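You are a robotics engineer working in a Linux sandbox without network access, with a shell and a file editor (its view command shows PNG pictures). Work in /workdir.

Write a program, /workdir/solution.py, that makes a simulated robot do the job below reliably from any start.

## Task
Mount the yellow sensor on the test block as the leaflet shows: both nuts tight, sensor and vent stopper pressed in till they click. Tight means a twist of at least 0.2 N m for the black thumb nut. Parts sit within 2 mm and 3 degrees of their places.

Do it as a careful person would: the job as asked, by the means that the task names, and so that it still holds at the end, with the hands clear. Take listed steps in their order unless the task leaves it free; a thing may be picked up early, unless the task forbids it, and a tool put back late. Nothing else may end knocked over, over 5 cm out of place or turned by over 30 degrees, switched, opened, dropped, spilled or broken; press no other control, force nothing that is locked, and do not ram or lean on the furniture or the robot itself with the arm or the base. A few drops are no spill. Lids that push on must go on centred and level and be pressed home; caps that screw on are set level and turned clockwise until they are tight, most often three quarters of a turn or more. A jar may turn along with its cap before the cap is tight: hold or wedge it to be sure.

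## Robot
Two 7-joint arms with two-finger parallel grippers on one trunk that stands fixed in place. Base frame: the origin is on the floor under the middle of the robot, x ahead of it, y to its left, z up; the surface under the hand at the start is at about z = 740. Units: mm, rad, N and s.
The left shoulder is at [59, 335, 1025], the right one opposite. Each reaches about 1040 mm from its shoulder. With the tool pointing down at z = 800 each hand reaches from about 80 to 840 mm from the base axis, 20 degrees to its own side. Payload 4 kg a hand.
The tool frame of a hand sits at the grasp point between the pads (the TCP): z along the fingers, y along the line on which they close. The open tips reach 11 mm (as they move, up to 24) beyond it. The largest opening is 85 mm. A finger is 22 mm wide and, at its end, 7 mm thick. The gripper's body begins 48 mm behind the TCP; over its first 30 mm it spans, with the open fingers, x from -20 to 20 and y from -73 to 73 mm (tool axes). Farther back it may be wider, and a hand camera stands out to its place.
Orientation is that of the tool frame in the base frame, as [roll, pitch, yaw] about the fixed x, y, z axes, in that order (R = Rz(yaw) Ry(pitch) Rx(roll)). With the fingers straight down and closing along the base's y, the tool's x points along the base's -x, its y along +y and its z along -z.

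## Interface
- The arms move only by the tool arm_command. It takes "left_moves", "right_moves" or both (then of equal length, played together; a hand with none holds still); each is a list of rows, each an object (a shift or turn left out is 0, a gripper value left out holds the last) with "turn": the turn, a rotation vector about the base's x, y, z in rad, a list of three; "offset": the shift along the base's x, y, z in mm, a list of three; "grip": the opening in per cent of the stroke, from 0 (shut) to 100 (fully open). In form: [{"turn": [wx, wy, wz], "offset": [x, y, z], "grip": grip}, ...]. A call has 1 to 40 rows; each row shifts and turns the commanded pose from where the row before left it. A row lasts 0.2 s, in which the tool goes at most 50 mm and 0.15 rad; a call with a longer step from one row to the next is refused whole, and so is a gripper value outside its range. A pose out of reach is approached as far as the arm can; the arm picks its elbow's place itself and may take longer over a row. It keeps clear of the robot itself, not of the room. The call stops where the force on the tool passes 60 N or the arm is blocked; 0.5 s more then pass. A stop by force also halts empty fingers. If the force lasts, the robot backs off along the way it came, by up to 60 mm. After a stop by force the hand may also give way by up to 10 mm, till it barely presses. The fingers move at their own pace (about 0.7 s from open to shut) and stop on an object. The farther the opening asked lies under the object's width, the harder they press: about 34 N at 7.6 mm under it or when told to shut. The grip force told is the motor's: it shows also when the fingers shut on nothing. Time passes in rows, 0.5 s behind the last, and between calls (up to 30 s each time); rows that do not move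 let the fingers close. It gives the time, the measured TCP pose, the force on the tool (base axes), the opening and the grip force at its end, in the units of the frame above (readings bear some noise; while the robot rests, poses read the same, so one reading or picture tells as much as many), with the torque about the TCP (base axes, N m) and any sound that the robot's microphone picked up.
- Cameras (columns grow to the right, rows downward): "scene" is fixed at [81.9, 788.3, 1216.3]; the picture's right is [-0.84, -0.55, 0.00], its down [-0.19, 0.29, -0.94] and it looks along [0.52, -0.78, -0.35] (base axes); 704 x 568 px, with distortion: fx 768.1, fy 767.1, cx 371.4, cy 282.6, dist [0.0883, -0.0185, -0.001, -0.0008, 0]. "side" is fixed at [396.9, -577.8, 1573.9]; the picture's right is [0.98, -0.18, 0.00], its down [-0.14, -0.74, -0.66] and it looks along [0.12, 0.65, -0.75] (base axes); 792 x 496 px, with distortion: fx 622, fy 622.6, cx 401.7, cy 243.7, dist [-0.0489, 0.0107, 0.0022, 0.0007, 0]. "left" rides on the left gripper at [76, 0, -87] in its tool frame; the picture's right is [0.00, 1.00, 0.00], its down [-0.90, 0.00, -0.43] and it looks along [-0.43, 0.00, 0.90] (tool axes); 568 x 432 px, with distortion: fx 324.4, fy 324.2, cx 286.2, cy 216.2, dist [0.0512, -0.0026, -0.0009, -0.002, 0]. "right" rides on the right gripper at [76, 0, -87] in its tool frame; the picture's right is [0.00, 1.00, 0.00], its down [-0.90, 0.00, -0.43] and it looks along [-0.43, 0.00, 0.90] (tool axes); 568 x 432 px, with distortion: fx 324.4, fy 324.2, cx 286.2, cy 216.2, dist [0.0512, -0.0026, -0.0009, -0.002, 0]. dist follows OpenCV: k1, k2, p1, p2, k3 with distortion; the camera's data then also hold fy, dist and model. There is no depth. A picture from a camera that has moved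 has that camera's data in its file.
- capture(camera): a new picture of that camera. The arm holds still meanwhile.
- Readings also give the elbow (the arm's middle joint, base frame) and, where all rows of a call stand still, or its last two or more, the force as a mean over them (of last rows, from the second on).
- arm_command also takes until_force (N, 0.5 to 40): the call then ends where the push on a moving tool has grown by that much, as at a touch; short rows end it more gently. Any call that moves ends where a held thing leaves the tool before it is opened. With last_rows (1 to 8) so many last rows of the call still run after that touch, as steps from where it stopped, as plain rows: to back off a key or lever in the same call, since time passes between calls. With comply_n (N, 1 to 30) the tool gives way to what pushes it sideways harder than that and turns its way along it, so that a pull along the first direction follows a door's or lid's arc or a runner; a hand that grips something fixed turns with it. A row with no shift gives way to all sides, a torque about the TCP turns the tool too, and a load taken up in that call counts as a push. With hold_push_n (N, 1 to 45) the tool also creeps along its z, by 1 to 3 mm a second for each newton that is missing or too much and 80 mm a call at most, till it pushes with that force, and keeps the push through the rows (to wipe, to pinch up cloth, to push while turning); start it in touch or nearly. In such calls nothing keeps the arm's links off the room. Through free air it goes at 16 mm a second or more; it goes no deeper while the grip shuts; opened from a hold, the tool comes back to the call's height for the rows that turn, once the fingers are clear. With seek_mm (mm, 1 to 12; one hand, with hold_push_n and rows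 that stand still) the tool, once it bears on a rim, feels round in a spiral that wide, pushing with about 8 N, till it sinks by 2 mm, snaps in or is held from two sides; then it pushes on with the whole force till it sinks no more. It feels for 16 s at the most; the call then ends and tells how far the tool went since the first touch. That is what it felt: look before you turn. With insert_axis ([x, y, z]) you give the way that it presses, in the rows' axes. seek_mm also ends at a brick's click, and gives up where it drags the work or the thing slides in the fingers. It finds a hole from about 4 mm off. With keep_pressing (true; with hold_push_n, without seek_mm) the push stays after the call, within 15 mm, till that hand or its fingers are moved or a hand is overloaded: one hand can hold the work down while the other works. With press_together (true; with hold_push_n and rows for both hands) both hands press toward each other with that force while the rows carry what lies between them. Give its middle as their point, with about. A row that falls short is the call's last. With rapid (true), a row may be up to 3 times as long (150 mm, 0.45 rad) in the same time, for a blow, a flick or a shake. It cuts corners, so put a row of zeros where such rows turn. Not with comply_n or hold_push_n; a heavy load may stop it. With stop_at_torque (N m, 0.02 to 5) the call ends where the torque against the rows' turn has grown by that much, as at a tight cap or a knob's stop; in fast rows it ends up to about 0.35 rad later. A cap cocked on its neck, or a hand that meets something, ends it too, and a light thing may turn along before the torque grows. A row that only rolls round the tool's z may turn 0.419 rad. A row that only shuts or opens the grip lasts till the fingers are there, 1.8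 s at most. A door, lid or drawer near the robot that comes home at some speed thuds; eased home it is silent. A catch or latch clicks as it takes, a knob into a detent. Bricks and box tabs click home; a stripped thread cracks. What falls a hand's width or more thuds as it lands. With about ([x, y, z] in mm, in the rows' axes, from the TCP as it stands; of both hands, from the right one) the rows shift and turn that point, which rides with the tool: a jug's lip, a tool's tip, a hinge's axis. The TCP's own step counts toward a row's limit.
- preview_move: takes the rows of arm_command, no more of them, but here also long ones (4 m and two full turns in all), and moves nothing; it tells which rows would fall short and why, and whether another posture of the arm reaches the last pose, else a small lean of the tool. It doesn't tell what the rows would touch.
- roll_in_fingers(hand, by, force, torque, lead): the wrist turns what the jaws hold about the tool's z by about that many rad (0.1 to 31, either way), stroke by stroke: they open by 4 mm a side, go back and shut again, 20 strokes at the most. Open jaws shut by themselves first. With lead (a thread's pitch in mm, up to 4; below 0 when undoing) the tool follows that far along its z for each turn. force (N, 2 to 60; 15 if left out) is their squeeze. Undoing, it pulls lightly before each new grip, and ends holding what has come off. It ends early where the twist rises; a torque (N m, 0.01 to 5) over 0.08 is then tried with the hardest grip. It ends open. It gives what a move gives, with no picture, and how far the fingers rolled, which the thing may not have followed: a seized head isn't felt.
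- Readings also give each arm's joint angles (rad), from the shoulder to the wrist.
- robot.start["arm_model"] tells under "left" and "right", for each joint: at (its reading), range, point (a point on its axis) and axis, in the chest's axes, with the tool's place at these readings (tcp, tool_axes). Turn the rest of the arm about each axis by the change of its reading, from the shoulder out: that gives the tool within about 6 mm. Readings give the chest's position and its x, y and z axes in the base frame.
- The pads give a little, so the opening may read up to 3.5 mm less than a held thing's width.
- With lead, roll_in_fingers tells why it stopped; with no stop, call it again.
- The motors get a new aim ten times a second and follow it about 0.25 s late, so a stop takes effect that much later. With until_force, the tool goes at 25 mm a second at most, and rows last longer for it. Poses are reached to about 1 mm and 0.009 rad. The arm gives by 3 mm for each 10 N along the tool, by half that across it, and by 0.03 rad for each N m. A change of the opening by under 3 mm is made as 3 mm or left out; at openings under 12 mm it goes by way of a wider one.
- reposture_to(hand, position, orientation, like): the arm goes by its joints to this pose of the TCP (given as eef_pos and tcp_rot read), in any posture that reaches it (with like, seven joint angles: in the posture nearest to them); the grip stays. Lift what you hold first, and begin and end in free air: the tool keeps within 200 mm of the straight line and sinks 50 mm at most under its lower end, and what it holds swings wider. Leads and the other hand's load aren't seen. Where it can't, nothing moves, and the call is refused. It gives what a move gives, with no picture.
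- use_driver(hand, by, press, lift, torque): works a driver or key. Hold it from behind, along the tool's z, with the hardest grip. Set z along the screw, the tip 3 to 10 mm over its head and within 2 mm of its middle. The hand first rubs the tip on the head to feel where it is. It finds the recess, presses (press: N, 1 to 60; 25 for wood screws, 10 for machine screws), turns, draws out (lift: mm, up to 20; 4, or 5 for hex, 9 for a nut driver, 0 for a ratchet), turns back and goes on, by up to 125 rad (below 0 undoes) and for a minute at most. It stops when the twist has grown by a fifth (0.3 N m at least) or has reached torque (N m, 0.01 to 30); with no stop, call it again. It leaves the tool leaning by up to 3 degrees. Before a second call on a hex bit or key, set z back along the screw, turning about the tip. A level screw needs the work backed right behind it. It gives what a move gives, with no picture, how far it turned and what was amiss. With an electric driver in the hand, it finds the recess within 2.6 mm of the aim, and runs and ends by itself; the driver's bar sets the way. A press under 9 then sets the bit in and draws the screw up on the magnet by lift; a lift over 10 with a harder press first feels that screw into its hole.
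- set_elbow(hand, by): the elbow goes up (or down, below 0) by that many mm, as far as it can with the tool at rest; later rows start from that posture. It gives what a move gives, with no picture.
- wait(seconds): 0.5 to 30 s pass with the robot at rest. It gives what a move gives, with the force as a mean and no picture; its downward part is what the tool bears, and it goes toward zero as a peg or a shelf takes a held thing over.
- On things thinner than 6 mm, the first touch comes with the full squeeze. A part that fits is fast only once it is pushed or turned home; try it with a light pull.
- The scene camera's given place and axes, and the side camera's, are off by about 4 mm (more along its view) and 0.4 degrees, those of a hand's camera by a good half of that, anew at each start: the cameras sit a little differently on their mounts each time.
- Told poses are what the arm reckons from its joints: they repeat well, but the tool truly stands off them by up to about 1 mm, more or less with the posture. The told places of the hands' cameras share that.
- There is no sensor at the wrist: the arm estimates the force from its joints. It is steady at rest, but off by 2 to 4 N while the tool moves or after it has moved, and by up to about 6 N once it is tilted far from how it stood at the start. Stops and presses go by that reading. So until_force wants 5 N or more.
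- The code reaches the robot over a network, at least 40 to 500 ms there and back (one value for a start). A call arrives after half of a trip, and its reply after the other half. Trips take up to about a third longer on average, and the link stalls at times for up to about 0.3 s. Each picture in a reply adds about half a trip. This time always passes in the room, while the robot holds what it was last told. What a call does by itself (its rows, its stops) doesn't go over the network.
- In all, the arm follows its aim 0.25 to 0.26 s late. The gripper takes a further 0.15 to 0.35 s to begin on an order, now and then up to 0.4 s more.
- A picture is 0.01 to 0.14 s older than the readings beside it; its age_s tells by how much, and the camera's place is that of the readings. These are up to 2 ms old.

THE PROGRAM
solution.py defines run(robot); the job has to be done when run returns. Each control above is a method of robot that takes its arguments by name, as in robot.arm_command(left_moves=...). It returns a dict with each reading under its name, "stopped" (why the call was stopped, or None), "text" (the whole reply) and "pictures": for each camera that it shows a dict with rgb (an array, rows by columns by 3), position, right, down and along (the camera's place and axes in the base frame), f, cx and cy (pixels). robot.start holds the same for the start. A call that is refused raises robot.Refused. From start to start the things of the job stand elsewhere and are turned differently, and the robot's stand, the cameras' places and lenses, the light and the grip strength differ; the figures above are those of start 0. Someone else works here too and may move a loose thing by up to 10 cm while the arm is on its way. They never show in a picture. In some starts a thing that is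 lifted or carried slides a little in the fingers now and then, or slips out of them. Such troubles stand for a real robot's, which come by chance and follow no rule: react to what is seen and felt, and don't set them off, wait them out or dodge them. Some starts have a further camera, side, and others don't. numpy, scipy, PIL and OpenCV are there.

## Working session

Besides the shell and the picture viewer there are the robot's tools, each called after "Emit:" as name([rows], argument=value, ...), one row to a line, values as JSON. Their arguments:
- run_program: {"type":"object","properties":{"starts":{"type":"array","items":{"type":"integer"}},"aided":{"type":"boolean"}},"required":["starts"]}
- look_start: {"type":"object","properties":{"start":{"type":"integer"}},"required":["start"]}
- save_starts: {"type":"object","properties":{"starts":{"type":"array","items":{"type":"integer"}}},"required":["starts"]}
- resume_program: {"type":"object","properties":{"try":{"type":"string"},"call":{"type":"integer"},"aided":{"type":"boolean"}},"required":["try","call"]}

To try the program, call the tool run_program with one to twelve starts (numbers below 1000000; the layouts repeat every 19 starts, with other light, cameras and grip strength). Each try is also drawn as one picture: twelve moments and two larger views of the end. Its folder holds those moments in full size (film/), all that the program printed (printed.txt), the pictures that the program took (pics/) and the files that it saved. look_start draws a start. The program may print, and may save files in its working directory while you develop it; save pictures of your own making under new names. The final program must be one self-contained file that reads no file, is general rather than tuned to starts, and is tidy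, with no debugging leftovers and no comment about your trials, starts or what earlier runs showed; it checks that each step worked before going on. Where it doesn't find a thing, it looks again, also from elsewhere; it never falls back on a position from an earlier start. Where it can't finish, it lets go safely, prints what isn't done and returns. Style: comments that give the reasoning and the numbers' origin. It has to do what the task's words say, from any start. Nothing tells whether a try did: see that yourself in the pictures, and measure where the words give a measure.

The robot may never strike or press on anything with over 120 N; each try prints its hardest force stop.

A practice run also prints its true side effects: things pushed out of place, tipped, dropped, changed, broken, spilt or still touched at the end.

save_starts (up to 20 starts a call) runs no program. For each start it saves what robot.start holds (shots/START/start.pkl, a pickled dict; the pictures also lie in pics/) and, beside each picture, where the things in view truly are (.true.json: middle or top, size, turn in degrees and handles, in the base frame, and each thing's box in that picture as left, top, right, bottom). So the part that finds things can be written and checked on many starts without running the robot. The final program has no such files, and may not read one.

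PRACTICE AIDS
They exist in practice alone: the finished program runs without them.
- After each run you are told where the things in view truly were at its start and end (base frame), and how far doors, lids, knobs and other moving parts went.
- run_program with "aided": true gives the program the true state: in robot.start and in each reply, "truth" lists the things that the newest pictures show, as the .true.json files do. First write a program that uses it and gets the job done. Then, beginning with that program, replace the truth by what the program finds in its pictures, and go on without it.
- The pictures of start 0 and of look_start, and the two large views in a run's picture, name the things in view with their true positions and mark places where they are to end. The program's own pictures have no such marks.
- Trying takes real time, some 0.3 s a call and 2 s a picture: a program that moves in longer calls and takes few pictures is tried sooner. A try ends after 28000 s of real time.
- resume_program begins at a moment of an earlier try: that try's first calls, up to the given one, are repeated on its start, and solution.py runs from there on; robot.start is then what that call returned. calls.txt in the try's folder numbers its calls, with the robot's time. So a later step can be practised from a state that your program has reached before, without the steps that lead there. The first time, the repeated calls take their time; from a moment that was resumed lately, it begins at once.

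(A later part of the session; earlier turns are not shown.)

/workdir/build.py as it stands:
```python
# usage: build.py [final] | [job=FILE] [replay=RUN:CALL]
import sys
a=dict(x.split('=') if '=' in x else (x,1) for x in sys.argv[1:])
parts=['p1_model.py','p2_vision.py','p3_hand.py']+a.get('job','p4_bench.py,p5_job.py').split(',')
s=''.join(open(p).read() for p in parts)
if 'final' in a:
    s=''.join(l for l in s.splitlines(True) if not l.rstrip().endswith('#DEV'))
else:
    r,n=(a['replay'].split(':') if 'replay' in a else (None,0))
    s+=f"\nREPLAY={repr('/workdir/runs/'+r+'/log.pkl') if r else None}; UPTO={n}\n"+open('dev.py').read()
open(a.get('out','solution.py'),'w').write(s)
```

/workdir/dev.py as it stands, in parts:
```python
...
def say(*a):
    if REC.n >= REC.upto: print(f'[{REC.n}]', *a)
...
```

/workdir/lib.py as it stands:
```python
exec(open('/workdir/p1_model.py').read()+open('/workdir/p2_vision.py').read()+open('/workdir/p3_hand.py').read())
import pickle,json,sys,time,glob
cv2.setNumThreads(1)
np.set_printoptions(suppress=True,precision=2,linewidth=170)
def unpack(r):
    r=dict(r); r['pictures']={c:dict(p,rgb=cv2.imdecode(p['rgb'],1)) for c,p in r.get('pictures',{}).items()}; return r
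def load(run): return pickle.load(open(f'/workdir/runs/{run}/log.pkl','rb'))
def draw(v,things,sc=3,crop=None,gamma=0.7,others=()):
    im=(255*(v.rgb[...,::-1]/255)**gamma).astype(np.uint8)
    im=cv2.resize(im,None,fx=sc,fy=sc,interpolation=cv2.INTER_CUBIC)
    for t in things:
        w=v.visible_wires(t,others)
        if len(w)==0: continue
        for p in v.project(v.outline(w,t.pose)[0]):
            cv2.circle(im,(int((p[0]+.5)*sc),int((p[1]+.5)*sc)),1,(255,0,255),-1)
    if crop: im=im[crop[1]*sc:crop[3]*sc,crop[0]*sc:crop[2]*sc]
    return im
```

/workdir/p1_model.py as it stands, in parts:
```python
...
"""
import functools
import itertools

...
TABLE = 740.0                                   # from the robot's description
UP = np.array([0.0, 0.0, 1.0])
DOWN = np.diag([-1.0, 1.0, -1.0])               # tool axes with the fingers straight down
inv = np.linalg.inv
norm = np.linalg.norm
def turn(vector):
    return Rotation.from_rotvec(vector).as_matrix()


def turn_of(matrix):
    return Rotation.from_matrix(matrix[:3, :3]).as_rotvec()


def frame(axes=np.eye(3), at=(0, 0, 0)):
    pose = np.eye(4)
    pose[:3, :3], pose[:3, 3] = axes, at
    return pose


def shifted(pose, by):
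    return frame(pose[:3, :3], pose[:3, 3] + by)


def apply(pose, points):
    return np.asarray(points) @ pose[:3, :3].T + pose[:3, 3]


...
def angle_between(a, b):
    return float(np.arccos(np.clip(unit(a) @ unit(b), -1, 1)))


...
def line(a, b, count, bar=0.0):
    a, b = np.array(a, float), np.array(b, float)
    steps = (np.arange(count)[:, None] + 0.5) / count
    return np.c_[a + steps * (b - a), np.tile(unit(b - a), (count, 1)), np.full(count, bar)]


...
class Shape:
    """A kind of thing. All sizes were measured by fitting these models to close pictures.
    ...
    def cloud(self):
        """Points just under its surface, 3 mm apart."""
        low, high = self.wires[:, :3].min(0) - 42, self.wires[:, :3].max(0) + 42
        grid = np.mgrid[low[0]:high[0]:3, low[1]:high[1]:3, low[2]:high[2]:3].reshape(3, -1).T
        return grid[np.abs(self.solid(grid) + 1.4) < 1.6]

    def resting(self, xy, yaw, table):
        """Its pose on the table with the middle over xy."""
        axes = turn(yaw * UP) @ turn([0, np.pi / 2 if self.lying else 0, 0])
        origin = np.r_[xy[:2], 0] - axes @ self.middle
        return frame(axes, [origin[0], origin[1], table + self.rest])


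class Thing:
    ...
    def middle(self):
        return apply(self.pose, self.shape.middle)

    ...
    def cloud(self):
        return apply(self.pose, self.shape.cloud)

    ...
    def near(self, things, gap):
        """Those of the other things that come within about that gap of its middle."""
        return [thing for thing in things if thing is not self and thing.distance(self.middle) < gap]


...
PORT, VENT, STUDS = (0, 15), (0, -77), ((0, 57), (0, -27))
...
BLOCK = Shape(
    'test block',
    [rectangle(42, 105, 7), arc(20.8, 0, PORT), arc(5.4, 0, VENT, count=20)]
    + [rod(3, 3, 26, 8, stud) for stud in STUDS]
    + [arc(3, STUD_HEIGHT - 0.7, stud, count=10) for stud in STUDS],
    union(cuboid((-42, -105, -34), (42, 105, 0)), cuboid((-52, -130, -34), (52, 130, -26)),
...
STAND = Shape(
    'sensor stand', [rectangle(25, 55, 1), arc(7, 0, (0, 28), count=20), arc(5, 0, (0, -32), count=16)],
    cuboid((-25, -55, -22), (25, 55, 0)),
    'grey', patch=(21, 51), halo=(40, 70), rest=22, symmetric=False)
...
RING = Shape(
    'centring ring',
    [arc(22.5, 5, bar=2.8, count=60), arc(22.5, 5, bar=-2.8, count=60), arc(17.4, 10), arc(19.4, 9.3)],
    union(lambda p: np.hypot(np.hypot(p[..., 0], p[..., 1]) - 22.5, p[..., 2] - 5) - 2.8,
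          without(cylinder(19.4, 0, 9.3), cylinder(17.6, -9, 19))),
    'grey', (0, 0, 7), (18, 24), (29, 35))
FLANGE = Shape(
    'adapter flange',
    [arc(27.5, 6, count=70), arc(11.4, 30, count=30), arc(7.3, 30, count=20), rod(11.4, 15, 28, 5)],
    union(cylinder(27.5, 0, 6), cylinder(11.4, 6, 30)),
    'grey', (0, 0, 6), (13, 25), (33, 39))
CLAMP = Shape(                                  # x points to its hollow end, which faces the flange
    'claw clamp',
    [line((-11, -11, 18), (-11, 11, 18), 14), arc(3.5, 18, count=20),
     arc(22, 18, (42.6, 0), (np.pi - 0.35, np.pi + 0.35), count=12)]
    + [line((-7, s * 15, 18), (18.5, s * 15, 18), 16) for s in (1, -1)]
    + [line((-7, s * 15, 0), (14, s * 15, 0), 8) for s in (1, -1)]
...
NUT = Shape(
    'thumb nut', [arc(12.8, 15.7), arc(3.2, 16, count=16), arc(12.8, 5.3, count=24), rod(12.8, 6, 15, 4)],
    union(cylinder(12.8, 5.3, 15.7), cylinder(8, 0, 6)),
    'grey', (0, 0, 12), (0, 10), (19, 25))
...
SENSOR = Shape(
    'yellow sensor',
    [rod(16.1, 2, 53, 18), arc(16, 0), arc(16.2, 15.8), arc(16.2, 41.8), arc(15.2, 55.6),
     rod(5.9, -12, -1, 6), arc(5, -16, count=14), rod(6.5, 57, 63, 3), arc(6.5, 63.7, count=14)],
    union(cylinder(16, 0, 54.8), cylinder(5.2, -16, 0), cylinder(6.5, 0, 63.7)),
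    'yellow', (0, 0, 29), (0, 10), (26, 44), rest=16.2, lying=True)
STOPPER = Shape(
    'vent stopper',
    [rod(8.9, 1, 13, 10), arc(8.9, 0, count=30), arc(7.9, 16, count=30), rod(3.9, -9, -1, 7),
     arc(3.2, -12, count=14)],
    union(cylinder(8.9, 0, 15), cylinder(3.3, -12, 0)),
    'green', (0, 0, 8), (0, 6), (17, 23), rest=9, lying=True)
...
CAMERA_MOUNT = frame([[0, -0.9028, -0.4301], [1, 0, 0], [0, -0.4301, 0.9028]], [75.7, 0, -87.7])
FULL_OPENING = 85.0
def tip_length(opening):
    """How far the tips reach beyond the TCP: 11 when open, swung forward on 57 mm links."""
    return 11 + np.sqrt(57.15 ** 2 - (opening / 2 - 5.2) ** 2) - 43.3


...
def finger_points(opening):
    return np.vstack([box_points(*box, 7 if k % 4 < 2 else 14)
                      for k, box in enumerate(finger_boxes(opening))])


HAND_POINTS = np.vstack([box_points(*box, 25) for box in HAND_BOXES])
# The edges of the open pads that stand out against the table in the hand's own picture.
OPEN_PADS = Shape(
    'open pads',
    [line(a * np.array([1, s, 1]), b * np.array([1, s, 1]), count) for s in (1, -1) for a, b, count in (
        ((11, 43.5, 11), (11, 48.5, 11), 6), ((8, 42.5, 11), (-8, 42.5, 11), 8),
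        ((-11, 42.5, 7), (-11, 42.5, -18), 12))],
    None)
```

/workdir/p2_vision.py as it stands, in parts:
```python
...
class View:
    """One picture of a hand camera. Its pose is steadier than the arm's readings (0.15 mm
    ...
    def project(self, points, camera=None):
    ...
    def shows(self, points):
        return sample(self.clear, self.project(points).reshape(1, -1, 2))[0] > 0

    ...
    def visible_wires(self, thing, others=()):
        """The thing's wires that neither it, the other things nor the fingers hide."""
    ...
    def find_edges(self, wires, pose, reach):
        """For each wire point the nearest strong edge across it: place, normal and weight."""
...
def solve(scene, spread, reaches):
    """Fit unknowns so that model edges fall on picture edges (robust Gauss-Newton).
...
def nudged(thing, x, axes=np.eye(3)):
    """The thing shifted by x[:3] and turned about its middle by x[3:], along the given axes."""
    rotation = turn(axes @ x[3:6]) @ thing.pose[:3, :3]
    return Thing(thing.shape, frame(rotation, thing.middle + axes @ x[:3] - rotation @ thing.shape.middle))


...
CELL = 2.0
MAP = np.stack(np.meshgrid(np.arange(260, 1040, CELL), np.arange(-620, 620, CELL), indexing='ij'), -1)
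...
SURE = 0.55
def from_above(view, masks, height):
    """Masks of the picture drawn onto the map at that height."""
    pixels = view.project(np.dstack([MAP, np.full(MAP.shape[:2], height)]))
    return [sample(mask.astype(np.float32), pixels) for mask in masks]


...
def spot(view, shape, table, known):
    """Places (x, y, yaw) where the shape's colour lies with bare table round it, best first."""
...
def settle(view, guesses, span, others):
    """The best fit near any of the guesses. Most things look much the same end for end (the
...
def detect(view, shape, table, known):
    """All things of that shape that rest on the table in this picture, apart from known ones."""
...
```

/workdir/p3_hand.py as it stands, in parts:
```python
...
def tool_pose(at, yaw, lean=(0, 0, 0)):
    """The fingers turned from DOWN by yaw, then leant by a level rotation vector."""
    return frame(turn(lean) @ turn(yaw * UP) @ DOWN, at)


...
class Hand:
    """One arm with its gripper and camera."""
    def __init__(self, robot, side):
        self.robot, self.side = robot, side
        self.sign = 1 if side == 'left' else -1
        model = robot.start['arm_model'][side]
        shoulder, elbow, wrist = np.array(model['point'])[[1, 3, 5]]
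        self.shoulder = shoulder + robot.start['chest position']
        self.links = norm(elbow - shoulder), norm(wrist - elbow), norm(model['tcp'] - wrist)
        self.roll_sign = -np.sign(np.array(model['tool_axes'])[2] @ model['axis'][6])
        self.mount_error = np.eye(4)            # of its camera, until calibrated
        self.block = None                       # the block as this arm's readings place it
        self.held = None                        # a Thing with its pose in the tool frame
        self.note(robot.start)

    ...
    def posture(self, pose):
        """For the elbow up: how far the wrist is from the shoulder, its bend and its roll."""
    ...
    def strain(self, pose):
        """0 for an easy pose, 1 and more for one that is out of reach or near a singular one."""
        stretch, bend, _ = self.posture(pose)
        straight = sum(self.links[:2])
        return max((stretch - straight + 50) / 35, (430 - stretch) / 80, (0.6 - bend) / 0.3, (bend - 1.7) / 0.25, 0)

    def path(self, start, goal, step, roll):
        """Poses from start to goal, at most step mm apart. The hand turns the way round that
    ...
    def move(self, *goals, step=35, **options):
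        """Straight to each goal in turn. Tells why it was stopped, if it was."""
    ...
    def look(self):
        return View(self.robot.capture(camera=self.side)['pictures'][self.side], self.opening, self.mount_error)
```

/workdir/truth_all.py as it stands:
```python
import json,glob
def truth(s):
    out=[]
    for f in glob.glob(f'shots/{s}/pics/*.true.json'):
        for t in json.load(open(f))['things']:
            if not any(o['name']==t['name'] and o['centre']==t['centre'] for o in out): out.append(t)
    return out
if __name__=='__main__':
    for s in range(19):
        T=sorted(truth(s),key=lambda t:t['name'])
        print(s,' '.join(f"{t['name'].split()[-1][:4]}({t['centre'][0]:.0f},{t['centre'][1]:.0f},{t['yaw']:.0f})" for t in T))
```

View /workdir/v/a.png

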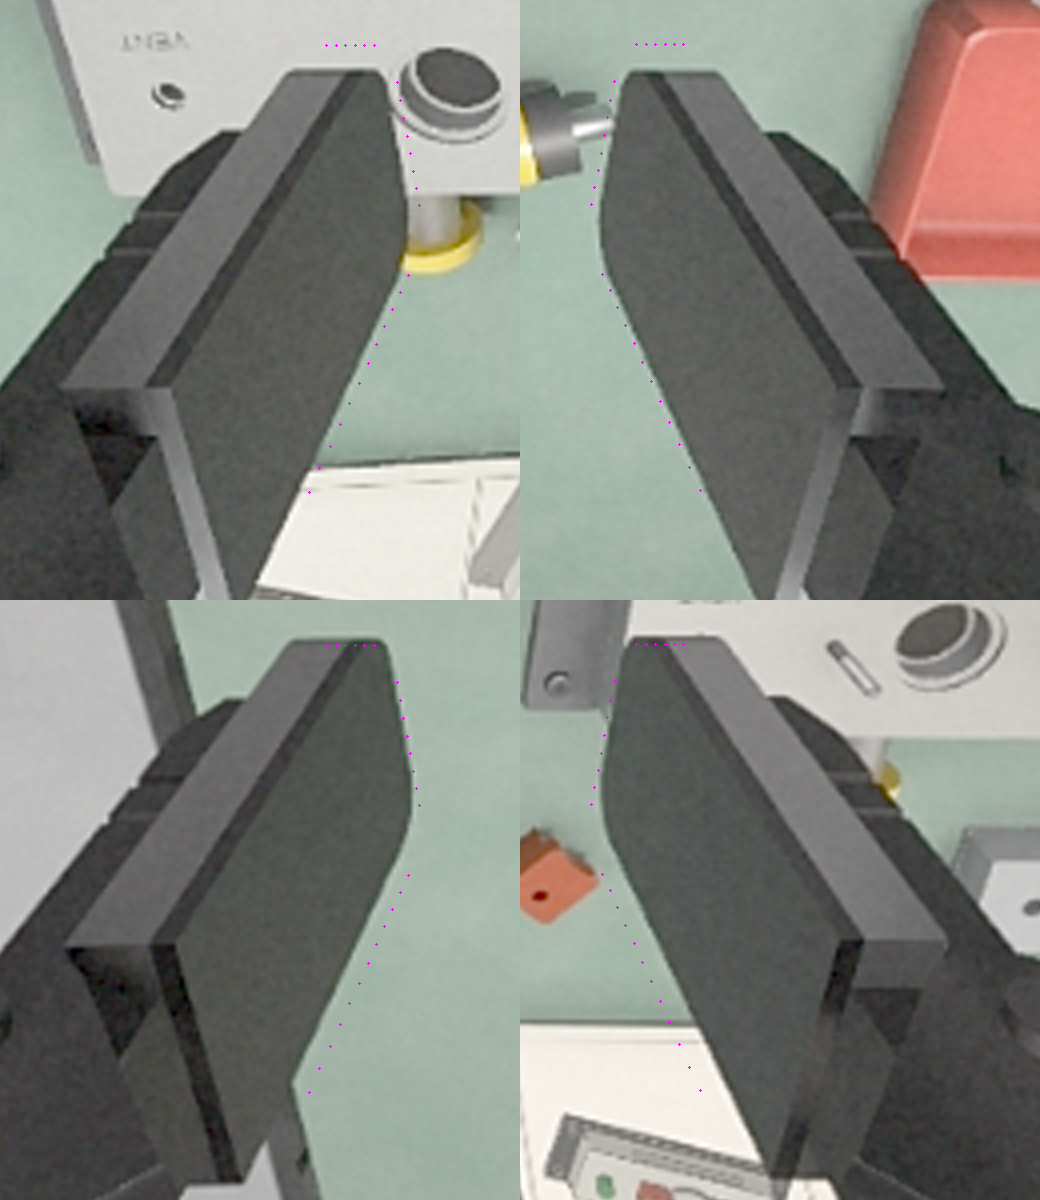

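```bash
cd /workdir; cat > t_pad.py <<'E'
exec(open('lib.py').read())
def pads(g):
    zt,y1,y2,y3=g
    return Shape('p',[line(a*np.array([1,s,1]),b*np.array([1,s,1]),c) for s in (1,-1) for a,b,c in (
      ((11,44.5,zt),(11,48.5,zt),6),((8,y1,zt),(-7,y1,zt),8),((-11,y2,7),(-11,y2,-20),12),((11,y3,9),(11,y3,3),5))],None)
def mount(x): return frame(turn(x[3:6]),x[:3])
V=[View(pickle.load(open(f'shots/{s}/start.pkl','rb'))['pictures'][h],85,np.eye(4)) for s in range(19) for h in ('left','right')]
g=np.array([11,43,43,50.])
for it in range(3):
    X=[];S=[]
    for v in V:
        x,sup=solve(lambda x:[(v,v.told@mount(x),Thing(pads(g+x[6:]),v.tool),())],[2]*3+[.004]*3+[1,1,1,1],(12,8,4,2,2))
        X.append(x);S.append(sup)
    X=np.array(X); print(X.mean(0)*[1,1,1,1e3,1e3,1e3,1,1,1,1],X.std(0)*[1,1,1,1e3,1e3,1e3,1,1,1,1],np.min(S),np.mean(S)); g=g+X[:,6:].mean(0)*1.5; print(g)
E
python3 t_pad.py
```

```text
[ 0.09 -0.61 -0.14  0.89  0.1  -0.16  0.    0.    0.    0.  ] [1.37 1.42 2.51 0.64 0.95 1.75 0.   0.   0.   0.  ] 0.5684264939977107 0.7121541725245283
[11. 43. 43. 50.]
[ 0.09 -0.61 -0.14  0.89  0.1  -0.16  0.    0.    0.    0.  ] [1.37 1.42 2.51 0.64 0.95 1.75 0.   0.   0.   0.  ] 0.5684264939977107 0.7121541725245283
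[11. 43. 43. 50.]
[ 0.09 -0.61 -0.14  0.89  0.1  -0.16  0.    0.    0.    0.  ] [1.37 1.42 2.51 0.64 0.95 1.75 0.   0.   0.   0.  ] 0.5684264939977107 0.7121541725245283
[11. 43. 43. 50.]
```

```bash
cd /workdir; cat >> t_pad.py <<'E'
E
python3 - <<'E'
exec(open('/workdir/t_pad.py').read().split("for it in range")[0])
from scipy.optimize import least_squares
D=[]
for v in V:
    x,sup=solve(lambda x:[(v,v.told@mount(x),Thing(pads(g),v.tool),())],[2]*3+[.004]*3,(12,8,4,2,2))
    v.camera=v.told@mount(x); D.append((v,x,*v.find_edges(pads(g).wires,v.tool,4)))
def res(p,prior=1):
    W=pads(p[:4]).wires; out=[]
    for k,(v,x,px,n,w) in enumerate(D):
        m=p[4+6*k:10+6*k]; cam=v.told@mount(m*[1,1,1,1e-3,1e-3,1e-3])
        out.append((((v.project(apply(v.tool,W[:,:3]),cam)-px)*n).sum(1))*w); out.append(m/[2,2,2,4,4,4]*0.3)
    return np.concatenate(out)
p0=np.r_[g,np.concatenate([d[1]*[1,1,1,1e3,1e3,1e3] for d in D])]
r=least_squares(res,p0,loss='soft_l1',f_scale=.3,max_nfev=12)
print(r.x[:4]); M=r.x[4:].reshape(-1,6); print(M.mean(0),M.std(0))
R=res(r.x).reshape(38,-1)[:,:62]; print(np.median(R,0).round(1)); print(np.median(np.abs(R)))
E
```

```text
[ 9.75 42.38 42.68 49.07]
[-0.07 -0.04  0.21 -0.1   1.3  -0.53] [1.42 1.4  2.61 2.04 3.11 2.83]
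[-0.   0.   0.   0.   0.   0.   0.1  0.   0.   0.  -0.   0.   0.   0.   0.   0.   0.   0.   0.  -0.  -0.  -0.   0.   0.   0.  -0.  -0.8 -0.   0.1  0.1  0.1 -0.  -0.
 -0.  -0.  -0.1 -0.  -0.1  0.  -0.1  0.   0.  -0.  -0.  -0.  -0.  -0.  -0.  -0.  -0.  -0.   0.   0.   0.   0.   0.   0.   0.7  0.  -0.  -0.1 -0.1]
0.09240134190824348
```

```bash
cd /workdir; python3 - <<'E'
s=open('p1_model.py').read()
i=s.index("# The edges of the open pads")
s=s[:i]+'''# The edges of the open pads that stand out against the table in the hand's own picture
# (the mean over many camera mounts; the pads' corners are rounded).
OPEN_PADS = Shape(
    'open pads',
    [line(a * np.array([1, s, 1]), b * np.array([1, s, 1]), count) for s in (1, -1) for a, b, count in (
        ((11, 44.5, 9.75), (11, 48, 9.75), 6), ((8, 42.4, 9.75), (-7, 42.4, 9.75), 8),
        ((-11, 42.7, 7), (-11, 42.7, -20), 12), ((11, 49.1, 7), (11, 49.1, 3), 4))],
    None)
'''
open('p1_model.py','w').write(s)
E
cat > p4_bench.py <<'E'


# ---------------------------------------------------------------------------- the bench

class Trouble(Exception):
    """A step that can't be done."""


WANTED = {STAND: 1, SENSOR: 1, RING: 1, FLANGE: 1, CLAMP: 2, STOPPER: 1, NUT: 2}
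HOVER = 70.0        # this far over a thing, the hand's camera has it in the middle of its picture


def camera_at(point, distance, yaw, lean=(0, 0, 0)):
    """The tool's pose that puts the point in the middle of its picture."""
    axes = tool_pose((0, 0, 0), yaw, lean)[:3, :3]
    return frame(axes, point - axes @ apply(CAMERA_MOUNT, (0, 0, distance)))


class Bench:
    """What is known of the bench, and the ways of the hands over it."""

    def __init__(self, robot):
        self.robot = robot
        self.hands = [Hand(robot, side) for side in ('left', 'right')]
        self.block = None
        self.loose = []                         # on the table
        self.mounted = []                       # on the block, with poses in the block's frame
        self.bare = np.zeros(MAP.shape[:2], bool)
        self.seen = np.zeros(MAP.shape[:2], bool)
        self.clutter = np.zeros(MAP.shape[:2])  # the height of whatever else stands there

    def block_of(self, hand):
        return hand.block or self.block

    def table(self, hand):
        return self.block_of(hand).pose[2, 3] - BLOCK.rest if self.block else TABLE

    def fixed(self, hand):
        block = self.block_of(hand)
        return [block] + [Thing(thing.shape, block.pose @ thing.pose) for thing in self.mounted] if block else []

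    # ------------------------------------------------------------------------ moving about

    def park(self, hand):
        """Out to its own side, beyond the other hand's work."""
        goal = tool_pose((380, hand.sign * 480, 1020), hand.sign * np.pi / 2)
        if norm((hand.pose - goal)[:3, 3]) > 5:
            self.fly(hand, goal)

    def travel(self, hand, goal):
        self.park(self.hands[1 - self.hands.index(hand)])
        self.fly(hand, goal)

    def fly(self, hand, goal):
        """Up, across and down, with the hand and what it holds 20 mm over all things near the way."""
        points = np.vstack([finger_points(hand.opening), HAND_POINTS] + ([hand.held.cloud] if hand.held else []))
        things, lift = self.fixed(hand) + self.loose, 0
        way = hand.path(hand.aim, goal, 35, hand.joints[6])[0]
        for pose in [hand.aim] + way:
            placed = apply(pose, points)
            for thing in things:
                top = thing.cloud[:, 2].max()
                over = placed[thing.distance(np.c_[placed[:, :2], np.full(len(placed), thing.middle[2])]) < 30]
                if len(over):
                    lift = max(lift, top + 20 - over[:, 2].min() + pose[2, 3])
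        corners = [shifted(pose, (lift - pose[2, 3]) * UP) for pose in (hand.aim, goal) if lift > pose[2, 3] + 1]
        stopped = hand.move(*corners, goal)
        if stopped:
            say('fly stopped', stopped)  #DEV
        return stopped

    # ------------------------------------------------------------------------ looking

    def study(self, hand, view):
        """Enter what the picture shows: things, bare table and other obstacles."""
        table = self.table(hand)
        if not hand.block:
            for block in detect(view, BLOCK, table, []):
                if not self.block or block.support > self.block.support:
                    self.block = block
        for shape in WANTED:
            self.loose += detect(view, shape, table, self.fixed(hand) + self.loose)
        bare, shown = from_above(view, (view.colours['table'] & (view.clear > 0), view.clear), table)
        self.bare |= bare > 0.5
        self.seen |= shown > 0.5

    def survey(self):
        """Three pictures a hand; each takes in about 600 mm of x and 250 mm of y."""
        views = []
        for hand in self.hands:
            for y in (330, 150, -30):
                self.travel(hand, tool_pose((600, hand.sign * y, 1000), hand.sign * np.pi / 2))
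                views.append((hand, hand.look()))
        for hand, view in views:
            for block in detect(view, BLOCK, TABLE, []):
                say('block', block.middle, block.pose[:2, 0], block.support)  #DEV
                if not self.block or block.support > self.block.support:
                    self.block = block
        if not self.block:
            raise Trouble('the test block was not found')
        for hand in self.hands[::-1]:
            self.calibrate(hand)
        for hand, view in views:
            view.camera = view.told @ hand.mount_error
            self.study(hand, view)

    def calibrate(self, hand):
        """Find how the camera sits on this hand, and the block's place by this arm's readings,
        from the open pads and from views of the bare block that differ as much as may be."""
        leans = [0.3 * np.array([np.cos(a), np.sin(a), 0]) for a in np.arange(8) * np.pi / 4]
        poses = [camera_at(self.block.middle, distance, yaw, lean * scale) for yaw in np.arange(8) * np.pi / 4
                 for lean in leans for distance, scale in ((220, 1), (260, 1.7))]
        poses = [pose for pose in poses if hand.strain(pose) < 0.7 and abs(hand.posture(pose)[2]) < 2.8
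                 and angle_between((pose @ CAMERA_MOUNT)[:3, 2], -UP) < 0.75]
        chosen = poses[:1]
        while 0 < len(chosen) < 4:
            chosen.append(max(poses, key=lambda pose: min(
                norm(turn_of(pose @ inv(other))) + 2 * angle_between(pose[:3, 2], other[:3, 2]) for other in chosen)))
        views = []
        for pose in sorted(chosen, key=lambda pose: abs(hand.posture(pose)[2] - hand.joints[6])):
            self.travel(hand, pose)
            views.append(hand.look())
        if not views:
            return

        def mounted(view, mount, x):
            return view.told @ mount @ frame(turn(x[3:6]), x[:3])

        # The pads first, as they are found from far off; then all together.
        slack = [1.5, 1.5, 2.6, 0.004, 0.004, 0.004]
        x, _ = solve(lambda x: [(view, mounted(view, np.eye(4), x), Thing(OPEN_PADS, view.tool), ()) for view in views],
                     slack, (12, 8, 4, 2))
        mount = frame(turn(x[3:]), x[:3])
        views[0].camera = views[0].told @ mount
        block = settle(views[0], [self.block], 8, ())

        def scene(x):
            return [row for k, view in enumerate(views) for row in (
                (view, mounted(view, mount, x), Thing(OPEN_PADS, view.tool), ()),
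                (view, shifted(mounted(view, mount, x), x[12 + 3 * k:15 + 3 * k]), nudged(block, x[6:12]), ()))]

        x, support = solve(scene, slack + [3, 3, 3, 0.002, 0.002, 0.02] + [0.2] * 3 * len(views), (6, 4, 3, 2, 2))
        say(hand.side, 'calibrated', support, x[:3], x[3:6] * 1e3, 'block', nudged(block, x[6:12]).middle, x[9:12] * 1e3, x[12:])  #DEV
        if support > SURE:
            hand.mount_error = mount @ frame(turn(x[3:6]), x[:3])
            hand.block = self.block = nudged(block, x[6:12])
E
cat > x_cal.py <<'E'


def run(robot):
    b=Bench(robot)
    b.survey()
    for t in b.loose: say(t.shape.name,t.middle,round(t.support,2))
E
python3 build.py job=p4_bench.py,x_cal.py
```

```text
(no output)
```

Emit:
run_program(starts=[0,13], aided=true)

```text
start 0: the program ran to its end; ended at 77 s after 31 calls; force stops 0; side effects: none; picture: runs/006_start0/film.png
truly, at the start (base frame, mm): centring ring middle [493.0, 49.0, 745.0], turned -60.0 degrees; adapter flange middle [673.0, 326.0, 755.0], turned -147.0 degrees; claw clamp middle [418.0, -34.0, 749.0], turned -99.0 degrees; claw clamp middle [766.0, 5.0, 749.0], turned -40.0 degrees; black thumb nut middle [754.0, -143.0, 748.0], turned 97.0 degrees; black thumb nut middle [771.0, -255.0, 748.0], turned -82.0 degrees; yellow sensor middle [504.0, 150.0, 756.0], turned -67.0 degrees; vent stopper middle [519.0, 213.0, 749.0], turned -120.0 degrees; sensor stand middle [770.0, 240.0, 751.0], turned -90.0 degrees
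truly, at the end (base frame, mm): centring ring middle [493.0, 49.0, 745.0], turned -60.0 degrees; adapter flange middle [673.0, 326.0, 755.0], turned -147.0 degrees; claw clamp middle [418.0, -34.0, 749.0], turned -99.0 degrees; claw clamp middle [766.0, 5.0, 749.0], turned -40.0 degrees; black thumb nut middle [754.0, -143.0, 748.0], turned 97.0 degrees; black thumb nut middle [771.0, -255.0, 748.0], turned -82.0 degrees; yellow sensor middle [504.0, 150.0, 756.0], turned -67.0 degrees; vent stopper middle [519.0, 213.0, 749.0], turned -120.0 degrees; silver end plate middle [480.0, -560.0, 755.0], turned -90.0 degrees; sensor stand middle [770.0, 240.0, 751.0], turned -90.0 degrees; black middle plate middle [480.0, -680.0, 745.0], turned -90.0 degrees; sensor leaflet middle [959.0, 80.0, 873.0], turned -90.0 degrees; thin stator middle [580.0, -680.0, 749.0], turned -90.0 degrees; thick stator middle [680.0, -680.0, 753.0], turned -90.0 degrees
[14] block [630.64 114.34 774.02] [1. 0.] 0.5849648095152116
[14] block [630.46 116.85 774.02] [1. 0.] 0.6328619334511548
[22] right calibrated 0.8493582202675936 [-0.26 -0.15  0.02] [-2.08  1.88 -0.54] block [628.88 115.26 774.14] [-0.41  0.16  1.05] [ 0.17 -0.03 -0.03  0.21 -0.24  0.2  -0.05  0.13 -0.08 -0.32  0.15 -0.1 ]
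[31] left calibrated 0.8128668465209038 [0.16 0.04 0.04] [ 0.46 -1.16  0.41] block [630.75 114.72 775.19] [-0.64 -0.04 -1.89] [-0.12 -0.06  0.09  0.08  0.08 -0.05 -0.04 -0.18 -0.1   0.09  0.17  0.06]
[31] sensor stand [771.06 239.77 763.19] 0.95
[31] adapter flange [674.67 326.18 747.19] 0.81
[31] yellow sensor [506.69 145.7  757.38] 0.62
[31] centring ring [493.5   48.88 748.18] 0.68
[31] claw clamp [418.75 -34.71 756.19] 0.9
[31] claw clamp [766.96   3.38 756.18] 0.9
[31] vent stopper [517.35 207.66 750.19] 0.59
[31] thumb nut [ 754.55 -143.8   753.19] 0.81
[31] thumb nut [ 770.34 -253.98  752.14] 0.89
cpu 31 calls 31

start 13: the program ran to its end; ended at 81 s after 31 calls; force stops 0; side effects: none; picture: runs/006_start13/film.png
truly, at the start (base frame, mm): centring ring middle [485.0, -38.0, 745.0], turned -113.0 degrees; adapter flange middle [592.0, 153.0, 755.0], turned -120.0 degrees; claw clamp middle [683.0, -302.0, 749.0], turned -113.0 degrees; claw clamp middle [784.0, -278.0, 749.0], turned 86.0 degrees; black thumb nut middle [712.0, -143.0, 748.0], turned -58.0 degrees; black thumb nut middle [564.0, -246.0, 748.0], turned 179.0 degrees; yellow sensor middle [663.0, 251.0, 756.0], turned -74.0 degrees; vent stopper middle [717.0, 1.0, 749.0], turned 62.0 degrees; sensor stand middle [770.0, 90.0, 751.0], turned -90.0 degrees
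truly, at the end (base frame, mm): centring ring middle [485.0, -38.0, 745.0], turned -113.0 degrees; adapter flange middle [592.0, 153.0, 755.0], turned -120.0 degrees; claw clamp middle [683.0, -302.0, 749.0], turned -113.0 degrees; claw clamp middle [784.0, -278.0, 749.0], turned 86.0 degrees; black thumb nut middle [712.0, -143.0, 748.0], turned -58.0 degrees; black thumb nut middle [564.0, -246.0, 748.0], turned 179.0 degrees; yellow sensor middle [663.0, 251.0, 756.0], turned -74.0 degrees; vent stopper middle [717.0, 1.0, 749.0], turned 62.0 degrees; sensor stand middle [770.0, 90.0, 751.0], turned -90.0 degrees; sensor leaflet middle [935.0, -73.0, 873.0], turned -86.0 degrees; silver end plate middle [480.0, -710.0, 755.0], turned -90.0 degrees
[14] block [631.2   -5.17 774.04] [-1.  0.] 0.6444526713583651
[14] block [630.94 -38.24 774.01] [ 1. -0.] 0.5920270717323671
[22] right calibrated 0.8081320000734125 [ 0.01 -0.19  0.08] [-1.93 -0.16 -0.28] block [630.82 -35.31 774.79] [ 0.45 -0.15  1.86] [ 0.1   0.06 -0.08 -0.1  -0.09 -0.08  0.   -0.06  0.01  0.    0.09  0.14]
[31] left calibrated 0.8568063456888865 [-0.18  0.06 -0.04] [ 0.66  1.24 -0.55] block [630.75 -34.68 774.89] [0.11 0.15 0.34] [-0.08 -0.01 -0.02 -0.07  0.09  0.03  0.02 -0.03  0.04  0.13 -0.06 -0.06]
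[31] yellow sensor [665.62 245.83 757.09] 0.81
[31] sensor stand [770.59  90.55 762.88] 0.98
[31] adapter flange [592.67 153.1  746.89] 0.8
[31] claw clamp [623.86 520.64 755.88] 0.6
[31] sensor stand [851.88 -63.4  762.89] 0.63
[31] sensor stand [911.71 146.69 762.89] 0.59
[31] centring ring [486.07 -38.15 747.89] 0.81
[31] vent stopper [720.1    6.74 749.89] 0.8
[31] thumb nut [ 713.49 -142.8   752.89] 0.84
[31] claw clamp [ 683.06 -303.02  755.79] 0.92
[31] claw clamp [ 783.86 -277.16  755.79] 0.93
[31] thumb nut [ 563.56 -246.62  752.79] 0.67
[31] sensor stand [844.15  62.12 762.79] 0.56
cpu 31 calls 31
```

```bash
cd /workdir; python3 - <<'E'
s=open('p4_bench.py').read()
i=s.index("    def study(self"); j=s.index("    def survey(self")
s=s[:i]+'''    def count(self, shape):
        held = [hand.held for hand in self.hands if hand.held]
        return sum(thing.shape is shape for thing in self.loose + self.mounted + held)

    def study(self, hand, view, close=True):
        """Enter what the picture shows. A close one also corrects, or strikes out, known things."""
        table = self.table(hand)
        held = [Thing(hand.held.shape, view.tool @ hand.held.pose)] if hand.held else []
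        for thing in list(self.loose) if close else ():
            others = thing.near(self.fixed(hand) + self.loose + held, 150)
            plain = len(view.visible_wires(thing, others)) > 0.4 * len(thing.shape.wires)
            if plain and norm(thing.middle - view.camera[:3, 3]) < 270 and view.shows(thing.cloud).mean() > 0.9:
                level = shifted(thing.pose, (table + thing.shape.rest - thing.pose[2, 3]) * UP)
                fitted = settle(view, [Thing(thing.shape, level)], 4, others)
                say('  refit', thing.shape.name, round(fitted.support, 2), fitted.middle - thing.middle)  #DEV
                thing.pose, thing.support = fitted.pose, fitted.support
                if fitted.support < SURE - 0.1:
                    self.loose.remove(thing)
        for shape, wanted in WANTED.items():
            if not close or self.count(shape) < wanted:
                found = detect(view, shape, table, self.fixed(hand) + self.loose + held)
                for thing in found: say('  found', shape.name, thing.middle, round(thing.support, 2))  #DEV
                self.loose += found
        bare, shown = from_above(view, (view.colours['table'] & (view.clear > 0), view.clear), table)
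        self.bare |= bare > 0.5
        self.seen |= shown > 0.5

    def weed(self):
        """Keep the best of each kind, as many as the leaflet lists, and map the rest as clutter.
        Its height is unknown: take it to rise at 55 degrees from its rim, as the leaflet does."""
        for thing in sorted(self.loose, key=lambda thing: thing.support):
            if self.count(thing.shape) > WANTED[thing.shape]:
                self.loose.remove(thing)
        covered = self.seen & ~self.bare
        for thing in [self.block] + self.loose:
            covered &= thing.distance(np.dstack([MAP, np.full(covered.shape, TABLE + 8)])) > 25
        covered = cv2.morphologyEx(covered.astype(np.uint8), cv2.MORPH_OPEN, np.ones((7, 7), np.uint8))
        self.clutter = covered * (20 + 1.43 * CELL * cv2.distanceTransform(covered, cv2.DIST_L2, 3))

'''+s[j:]
s=s.replace('''            self.study(hand, view)

    def calibrate''','''            self.study(hand, view, close=False)
        self.weed()

    def calibrate''')
s=s.replace("                say('block', block.middle, block.pose[:2, 0], block.support)  #DEV\n","")
s=s.replace(", x[9:12] * 1e3, x[12:])  #DEV",")  #DEV")
s+='''
    # ------------------------------------------------------------------------ choosing grasps

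    def clearance(self, hand, pose, hold, things):
        """The least gap between the hand and these things, the clutter and (tips aside) the table."""
        points = apply(pose, hold.points)
        cells = np.clip(((points[:, :2] - MAP[0, 0]) / CELL).astype(int), 0, np.array(MAP.shape[:2]) - 1)
        clutter = self.clutter[cells[:, 0], cells[:, 1]]
        gaps = (points[:, 2] - self.table(hand) - clutter)[(clutter > 0) | (hold.points[:, 2] < -25)]
        return min([gaps.min()] + [thing.distance(points).min() for thing in things])

    def best_pose(self, hand, thing, hold, things):
        """The hand's easiest pose with that hold on the thing, and its cost (inf if there is none)."""
        options = []
        for spin in np.arange(24 if thing.shape.symmetric and thing.pose[2, 2] > 0.9 else 1) * np.pi / 12:
            pose = thing.pose @ frame(turn(spin * UP)) @ inv(hold.pose)
            strain = max(hand.strain(pose), hand.strain(shifted(pose, HOVER * UP)))
            if strain < 1:
                roll = hand.posture(pose)[2]
                options.append((strain ** 2 + max(abs(roll) - 2.5, 0) + 0.03 * abs(roll - hand.joints[6]), pose))
        best, things = (np.inf, None), thing.near(things, 170)
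        for cost, pose in sorted(options, key=lambda option: option[0]):
            if cost < best[0]:
                gap = self.clearance(hand, pose, hold, things)
                cost += max(8 - gap, 0) ** 2 / 20 + (np.inf if gap < 0 else 0)
                best = min(best, (cost, pose), key=lambda option: option[0])
        return best

    def stages(self, thing):
        """Bare spots in easy reach at which to put a thing down for a better hold, best first."""
        room = CELL * cv2.distanceTransform(self.bare.astype(np.uint8), cv2.DIST_L2, 3)
        spots = []
        for cell in itertools.product(range(60, 150, 15), range(150, 480, 20)):
            place = np.r_[MAP[cell], TABLE + 10]
            gap = min([room[cell]] + [other.distance(place) for other in self.loose if other is not thing])
            if gap > 45:
                spots.append((max(100 - gap, 0) / 30 + norm(place - thing.middle) / 1000, place))
        return sorted(spots, key=lambda spot: spot[0])

    def plan(self, thing, seat):
        """Which hand takes the thing, how, and where to: its seat (in the block's frame) if one
        hold serves both ends well, else a stage from which one does. Returns a Plan or None."""
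        shape = thing.shape
        ways = [(hand, hold) for hand in self.hands for hold in HOLDS[shape]]
        picks = {way: self.best_pose(way[0], thing, way[1], self.fixed(way[0]) + self.loose) for way in ways}
        picks = {way: (cost + way[1].cost + 0.15 * (norm(way[0].pose[:3, 3] - thing.middle) > 150), pose)
                 for way, (cost, pose) in picks.items() if cost < np.inf}
        seats = {}
        for hand, hold in ways:
            if hold.seats and hand.block and seat is not None:
                raised = Thing(shape, shifted(hand.block.pose @ seat, 4 * UP))
                cost, pose = self.best_pose(hand, raised, hold, self.fixed(hand) + [t for t in self.loose if t is not thing])
                if cost < np.inf:
                    seats[hand, hold] = cost, pose
        plans = [Plan(picks[way][0] + seats[way][0], *way, picks[way][1], seats[way][1]) for way in seats if way in picks]
        others = [self.block] + [other for other in self.loose if other is not thing]
        least = RELAY + min([cost for cost, _ in picks.values()], default=np.inf) \\
            + min([cost for cost, _ in seats.values()], default=0 if seat is None else np.inf)
        for extra, place in self.stages(thing):
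            if least + extra >= min([plan.cost for plan in plans], default=np.inf) - 0.5:
                break
            for yaw in np.arange(1 if shape.symmetric and not shape.lying else 12) * np.pi / 6:
                staged = Thing(shape, shape.resting(place, yaw, TABLE))
                onward = min([cost + self.best_pose(hand, staged, hold, others)[0] for (hand, hold), (cost, _) in seats.items()],
                             default=0)
                for (hand, hold), (cost, pick) in sorted(picks.items(), key=lambda item: item[1][0])[:4 * (onward < np.inf)]:
                    last, pose = self.best_pose(hand, staged, hold, others)
                    plans.append(Plan(RELAY + extra + cost + last + onward, hand, hold, pick, pose, staged))
        best = min(plans, key=lambda plan: plan.cost, default=None)
        return best if best and best.cost < np.inf else None
'''
s=s.replace('''class Bench:
''','''class Hold:
    """A way to hold a thing: its pose in the tool frame and its width between the pads."""

    def __init__(self, shape, yaw, width, middle, low, lean, spare):
        axes = turn(yaw * UP) @ DOWN @ turn([0, lean, 0])
        # A pad's lower corner stays `low` over the table. Where that would leave too little of
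        # a leaning pad on the thing, the thing is taken 5 mm nearer to that corner.
        aside = 5 * (middle[2] - low - 10 * abs(np.sin(lean)) < 2)
        depth = (middle[2] - low - (10 - aside) * abs(np.sin(lean))) / np.cos(lean)
        tcp = middle + axes @ [aside * np.sign(axes[2, 0]), 0, depth - tip_length(width)]
        self.pose, self.width = inv(frame(axes, tcp)) @ shape.resting((0, 0), 0, 0), width
        self.opening = min(width + 8, FULL_OPENING)
        self.points = np.vstack([finger_points(self.opening), HAND_POINTS])
        self.cost = abs(lean) + spare
        # Upright things are set in place straight. A lying one is taken with a lean toward its
        # top, so that the hand is still above the level, camera uppermost, when it stands.
        self.seats = not spare and (self.pose[2, 2] < -0.45 and self.pose[0, 2] > 0 if shape.lying else lean == 0)


def holds(shape, *grips):
    """All holds from grips (yaw, width, middle, low), given for the thing at rest with yaw 0.
    The first grip suits its seat; a second one, by its ends, only gets it out of a tight spot."""
    sides = (0,) if shape.symmetric and not shape.lying else (0, np.pi)
    return [Hold(shape, yaw + side, width, np.array(middle, float), low, lean, 0.7 * k)
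            for k, (yaw, width, middle, low) in enumerate(grips) for side in sides
            for lean in (0, 0.25, -0.25, 0.52, -0.52)]


HOLDS = {RING: holds(RING, (0, 50.6, (0, 0, 5), 1.5)),
         FLANGE: holds(FLANGE, (0, 22.8, (0, 0, 22), 13)),
         CLAMP: holds(CLAMP, (0, 30, (-2, 0, 12), 4), (np.pi / 2, 33.5, (0.75, 0, 13), 4)),
         NUT: holds(NUT, (0, 25.6, (0, 0, 11), 5)),
         SENSOR: holds(SENSOR, (0, 32, (2, 0, 16.2), 4), (np.pi / 2, 79.7, (-5, 0, 16.2), 4)),
         STOPPER: holds(STOPPER, (0, 17.8, (2, 0, 9), 1.5), (np.pi / 2, 28, (-6, 0, 9), 2))}
Plan = collections.namedtuple('Plan', 'cost hand hold pick place stage', defaults=[None])
RELAY = 1.5         # the cost of putting a thing down on the way; a pose at the arm's limit costs 1


class Bench:
''')
open('p4_bench.py','w').write(s)
s=open('p1_model.py').read()
s=s.replace("import functools\n","import collections\nimport functools\n")
open('p1_model.py','w').write(s)
E
cat > t_plan.py <<'E'
exec(open('lib.py').read()); exec(open('p4_bench.py').read())
from truth_all import truth
def say(*a): print(*a)
N={'centring ring':RING,'adapter flange':FLANGE,'claw clamp':CLAMP,'black thumb nut':NUT,'yellow sensor':SENSOR,'vent stopper':STOPPER,'sensor stand':STAND}
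ST={1:(770,190),5:(770,140),10:(695,215),12:(720,190),15:(720,190),16:(720,190),17:(815,194),18:(770,190)}
def seat(xy,z,yaw=0): return frame(turn(yaw*UP),(*xy,z))
for s in map(int,sys.argv[1:]):
    class R: start=pickle.load(open(f'shots/{s}/start.pkl','rb'))
    b=Bench(R); T=[t for t in truth(s) if t['name'] in N]
    if s in ST: T.append(dict(name='sensor stand',centre=[*ST[s],0],yaw=-90))
    for t in T:
        sh=N[t['name']]; yaw=np.radians(t['yaw']+(180 if sh is CLAMP else 90 if sh is STAND else 0)); c=np.array(t['centre'][:2],float)
        if sh.lying: c+=(5 if sh is SENSOR else 6)*np.array([np.cos(yaw),np.sin(yaw)])
        b.loose.append(Thing(sh,sh.resting(c,yaw,740)))
        if sh is STAND: b.block=Thing(BLOCK,frame(np.eye(3),(*(c-(140,125)),774)))
    for h in b.hands: h.block=b.block
    P=np.dstack([MAP,np.full(MAP.shape[:2],745)])
    b.bare=(b.block.distance(P)>0)&(MAP[...,0]>300)&(np.abs(MAP[...,1])<450)
    out=[];t0=time.time()
    for sh,se in ((RING,seat(PORT,-2.2)),(FLANGE,seat(PORT,5.3)),(CLAMP,seat(STUDS[0],0,-np.pi/2)),(CLAMP,seat(STUDS[1],0,np.pi/2)),(NUT,seat(STUDS[0],28)),(NUT,seat(STUDS[1],28)),(SENSOR,seat(PORT,35.3)),(STOPPER,seat(VENT,2))):
        th=[t for t in b.loose if t.shape is sh][0]; o=sh.name.split()[1][:3]+':'
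        for k in range(3):
            p=b.plan(th,se)
            if not p: o+='NONE'; break
            o+=f'{p.hand.side[0]}{p.cost:.1f}'
            if not p.stage: break
            th.pose=p.stage.pose; o+='>'
        b.loose.remove(th); b.mounted.append(Thing(sh,shifted(se,-10*UP) if sh is NUT else se)); out.append(o)
    print(s,f'{time.time()-t0:.0f}s',' '.join(out))
E
export OMP_NUM_THREADS=1 OPENBLAS_NUM_THREADS=1; (python3 t_plan.py 0 1 2 3 4 5 6 7 8 9 > v/d0.txt 2>&1 &  python3 t_plan.py 10 11 12 13 14 15 16 17 18 > v/d1.txt 2>&1; wait); cat v/d0.txt v/d1.txt
```

```text
0 1s rin:l0.6 fla:l0.2 cla:l0.5 cla:l2.9>l0.4 nut:r2.3>l0.3 nut:r2.3>l0.3 sen:l0.8 sto:l1.3
1 1s rin:l0.6 fla:l0.2 cla:l2.8>l0.3 cla:r0.6 nut:l0.2 nut:r0.6 sen:l2.6>r0.7 sto:l1.1
2 1s rin:r2.8>r0.6 fla:l0.2 cla:r0.8 cla:r0.5 nut:r0.2 nut:r0.2 sen:l0.7 sto:l1.3
3 1s rin:l0.6 fla:l0.8 cla:l0.7 cla:r0.5 nut:l0.2 nut:r0.2 sen:r2.6 sto:l1.2
4 2s rin:r0.6 fla:l0.5 cla:l3.5>l0.5 cla:r0.3 nut:r1.9 nut:r2.3>r0.2 sen:l0.8 sto:NONE
5 2s rin:l0.6 fla:r2.5>l0.2 cla:r2.6>l0.5 cla:r0.4 nut:l0.2 nut:r0.2 sen:l2.3>l0.8 sto:l2.4>r1.1
6 1s rin:r0.6 fla:l0.2 cla:r2.5>r0.5 cla:r2.7>r0.4 nut:l0.3 nut:r0.2 sen:l0.8 sto:l3.8>l1.2
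7 1s rin:l1.0 fla:r0.2 cla:l0.4 cla:r2.7>r0.6 nut:r0.3 nut:r0.2 sen:l0.7 sto:r1.7
8 1s rin:l0.6 fla:l0.2 cla:r0.5 cla:r0.4 nut:r0.2 nut:r0.2 sen:l0.7 sto:l2.4>r1.2
9 1s rin:r0.6 fla:r2.3>r0.2 cla:r1.7 cla:l0.4 nut:r0.2 nut:r0.2 sen:l3.2>l0.7 sto:l1.3
10 1s rin:l0.6 fla:l0.2 cla:l0.3 cla:l0.7 nut:l0.2 nut:r0.5 sen:l0.8 sto:l2.6>r1.1
11 1s rin:l0.6 fla:l0.2 cla:l0.4 cla:r0.4 nut:l0.2 nut:r0.2 sen:r2.6>l0.7 sto:l2.4
12 1s rin:l0.6 fla:l0.2 cla:l0.5 cla:r3.2>r0.4 nut:l0.6 nut:r0.2 sen:r0.8 sto:r3.2>l1.2
13 1s rin:r0.6 fla:l0.2 cla:r0.5 cla:r3.4>r0.5 nut:r0.4 nut:r0.2 sen:l0.9 sto:NONE
14 1s rin:r0.6 fla:l0.2 cla:r0.5 cla:r0.4 nut:r0.2 nut:r0.2 sen:l0.8 sto:l2.3
15 1s rin:l0.6 fla:r0.2 cla:r0.8 cla:r0.4 nut:l0.2 nut:r0.2 sen:l0.7 sto:l1.4
16 1s rin:l0.6 fla:l0.2 cla:r0.9 cla:r0.6 nut:r1.0 nut:r0.2 sen:l0.8 sto:r5.6>l1.3
17 1s rin:l0.7 fla:l2.6>l0.2 cla:l0.5 cla:r2.5>l0.8 nut:r1.9>l0.3 nut:r2.3>l0.7 sen:l0.7 sto:l1.4
18 2s rin:l0.6 fla:l0.2 cla:r2.3>l0.6 cla:r0.6 nut:r2.5>l0.5 nut:r0.6 sen:r1.8>r1.8>r1.8> sto:r2.3>r1.1
```

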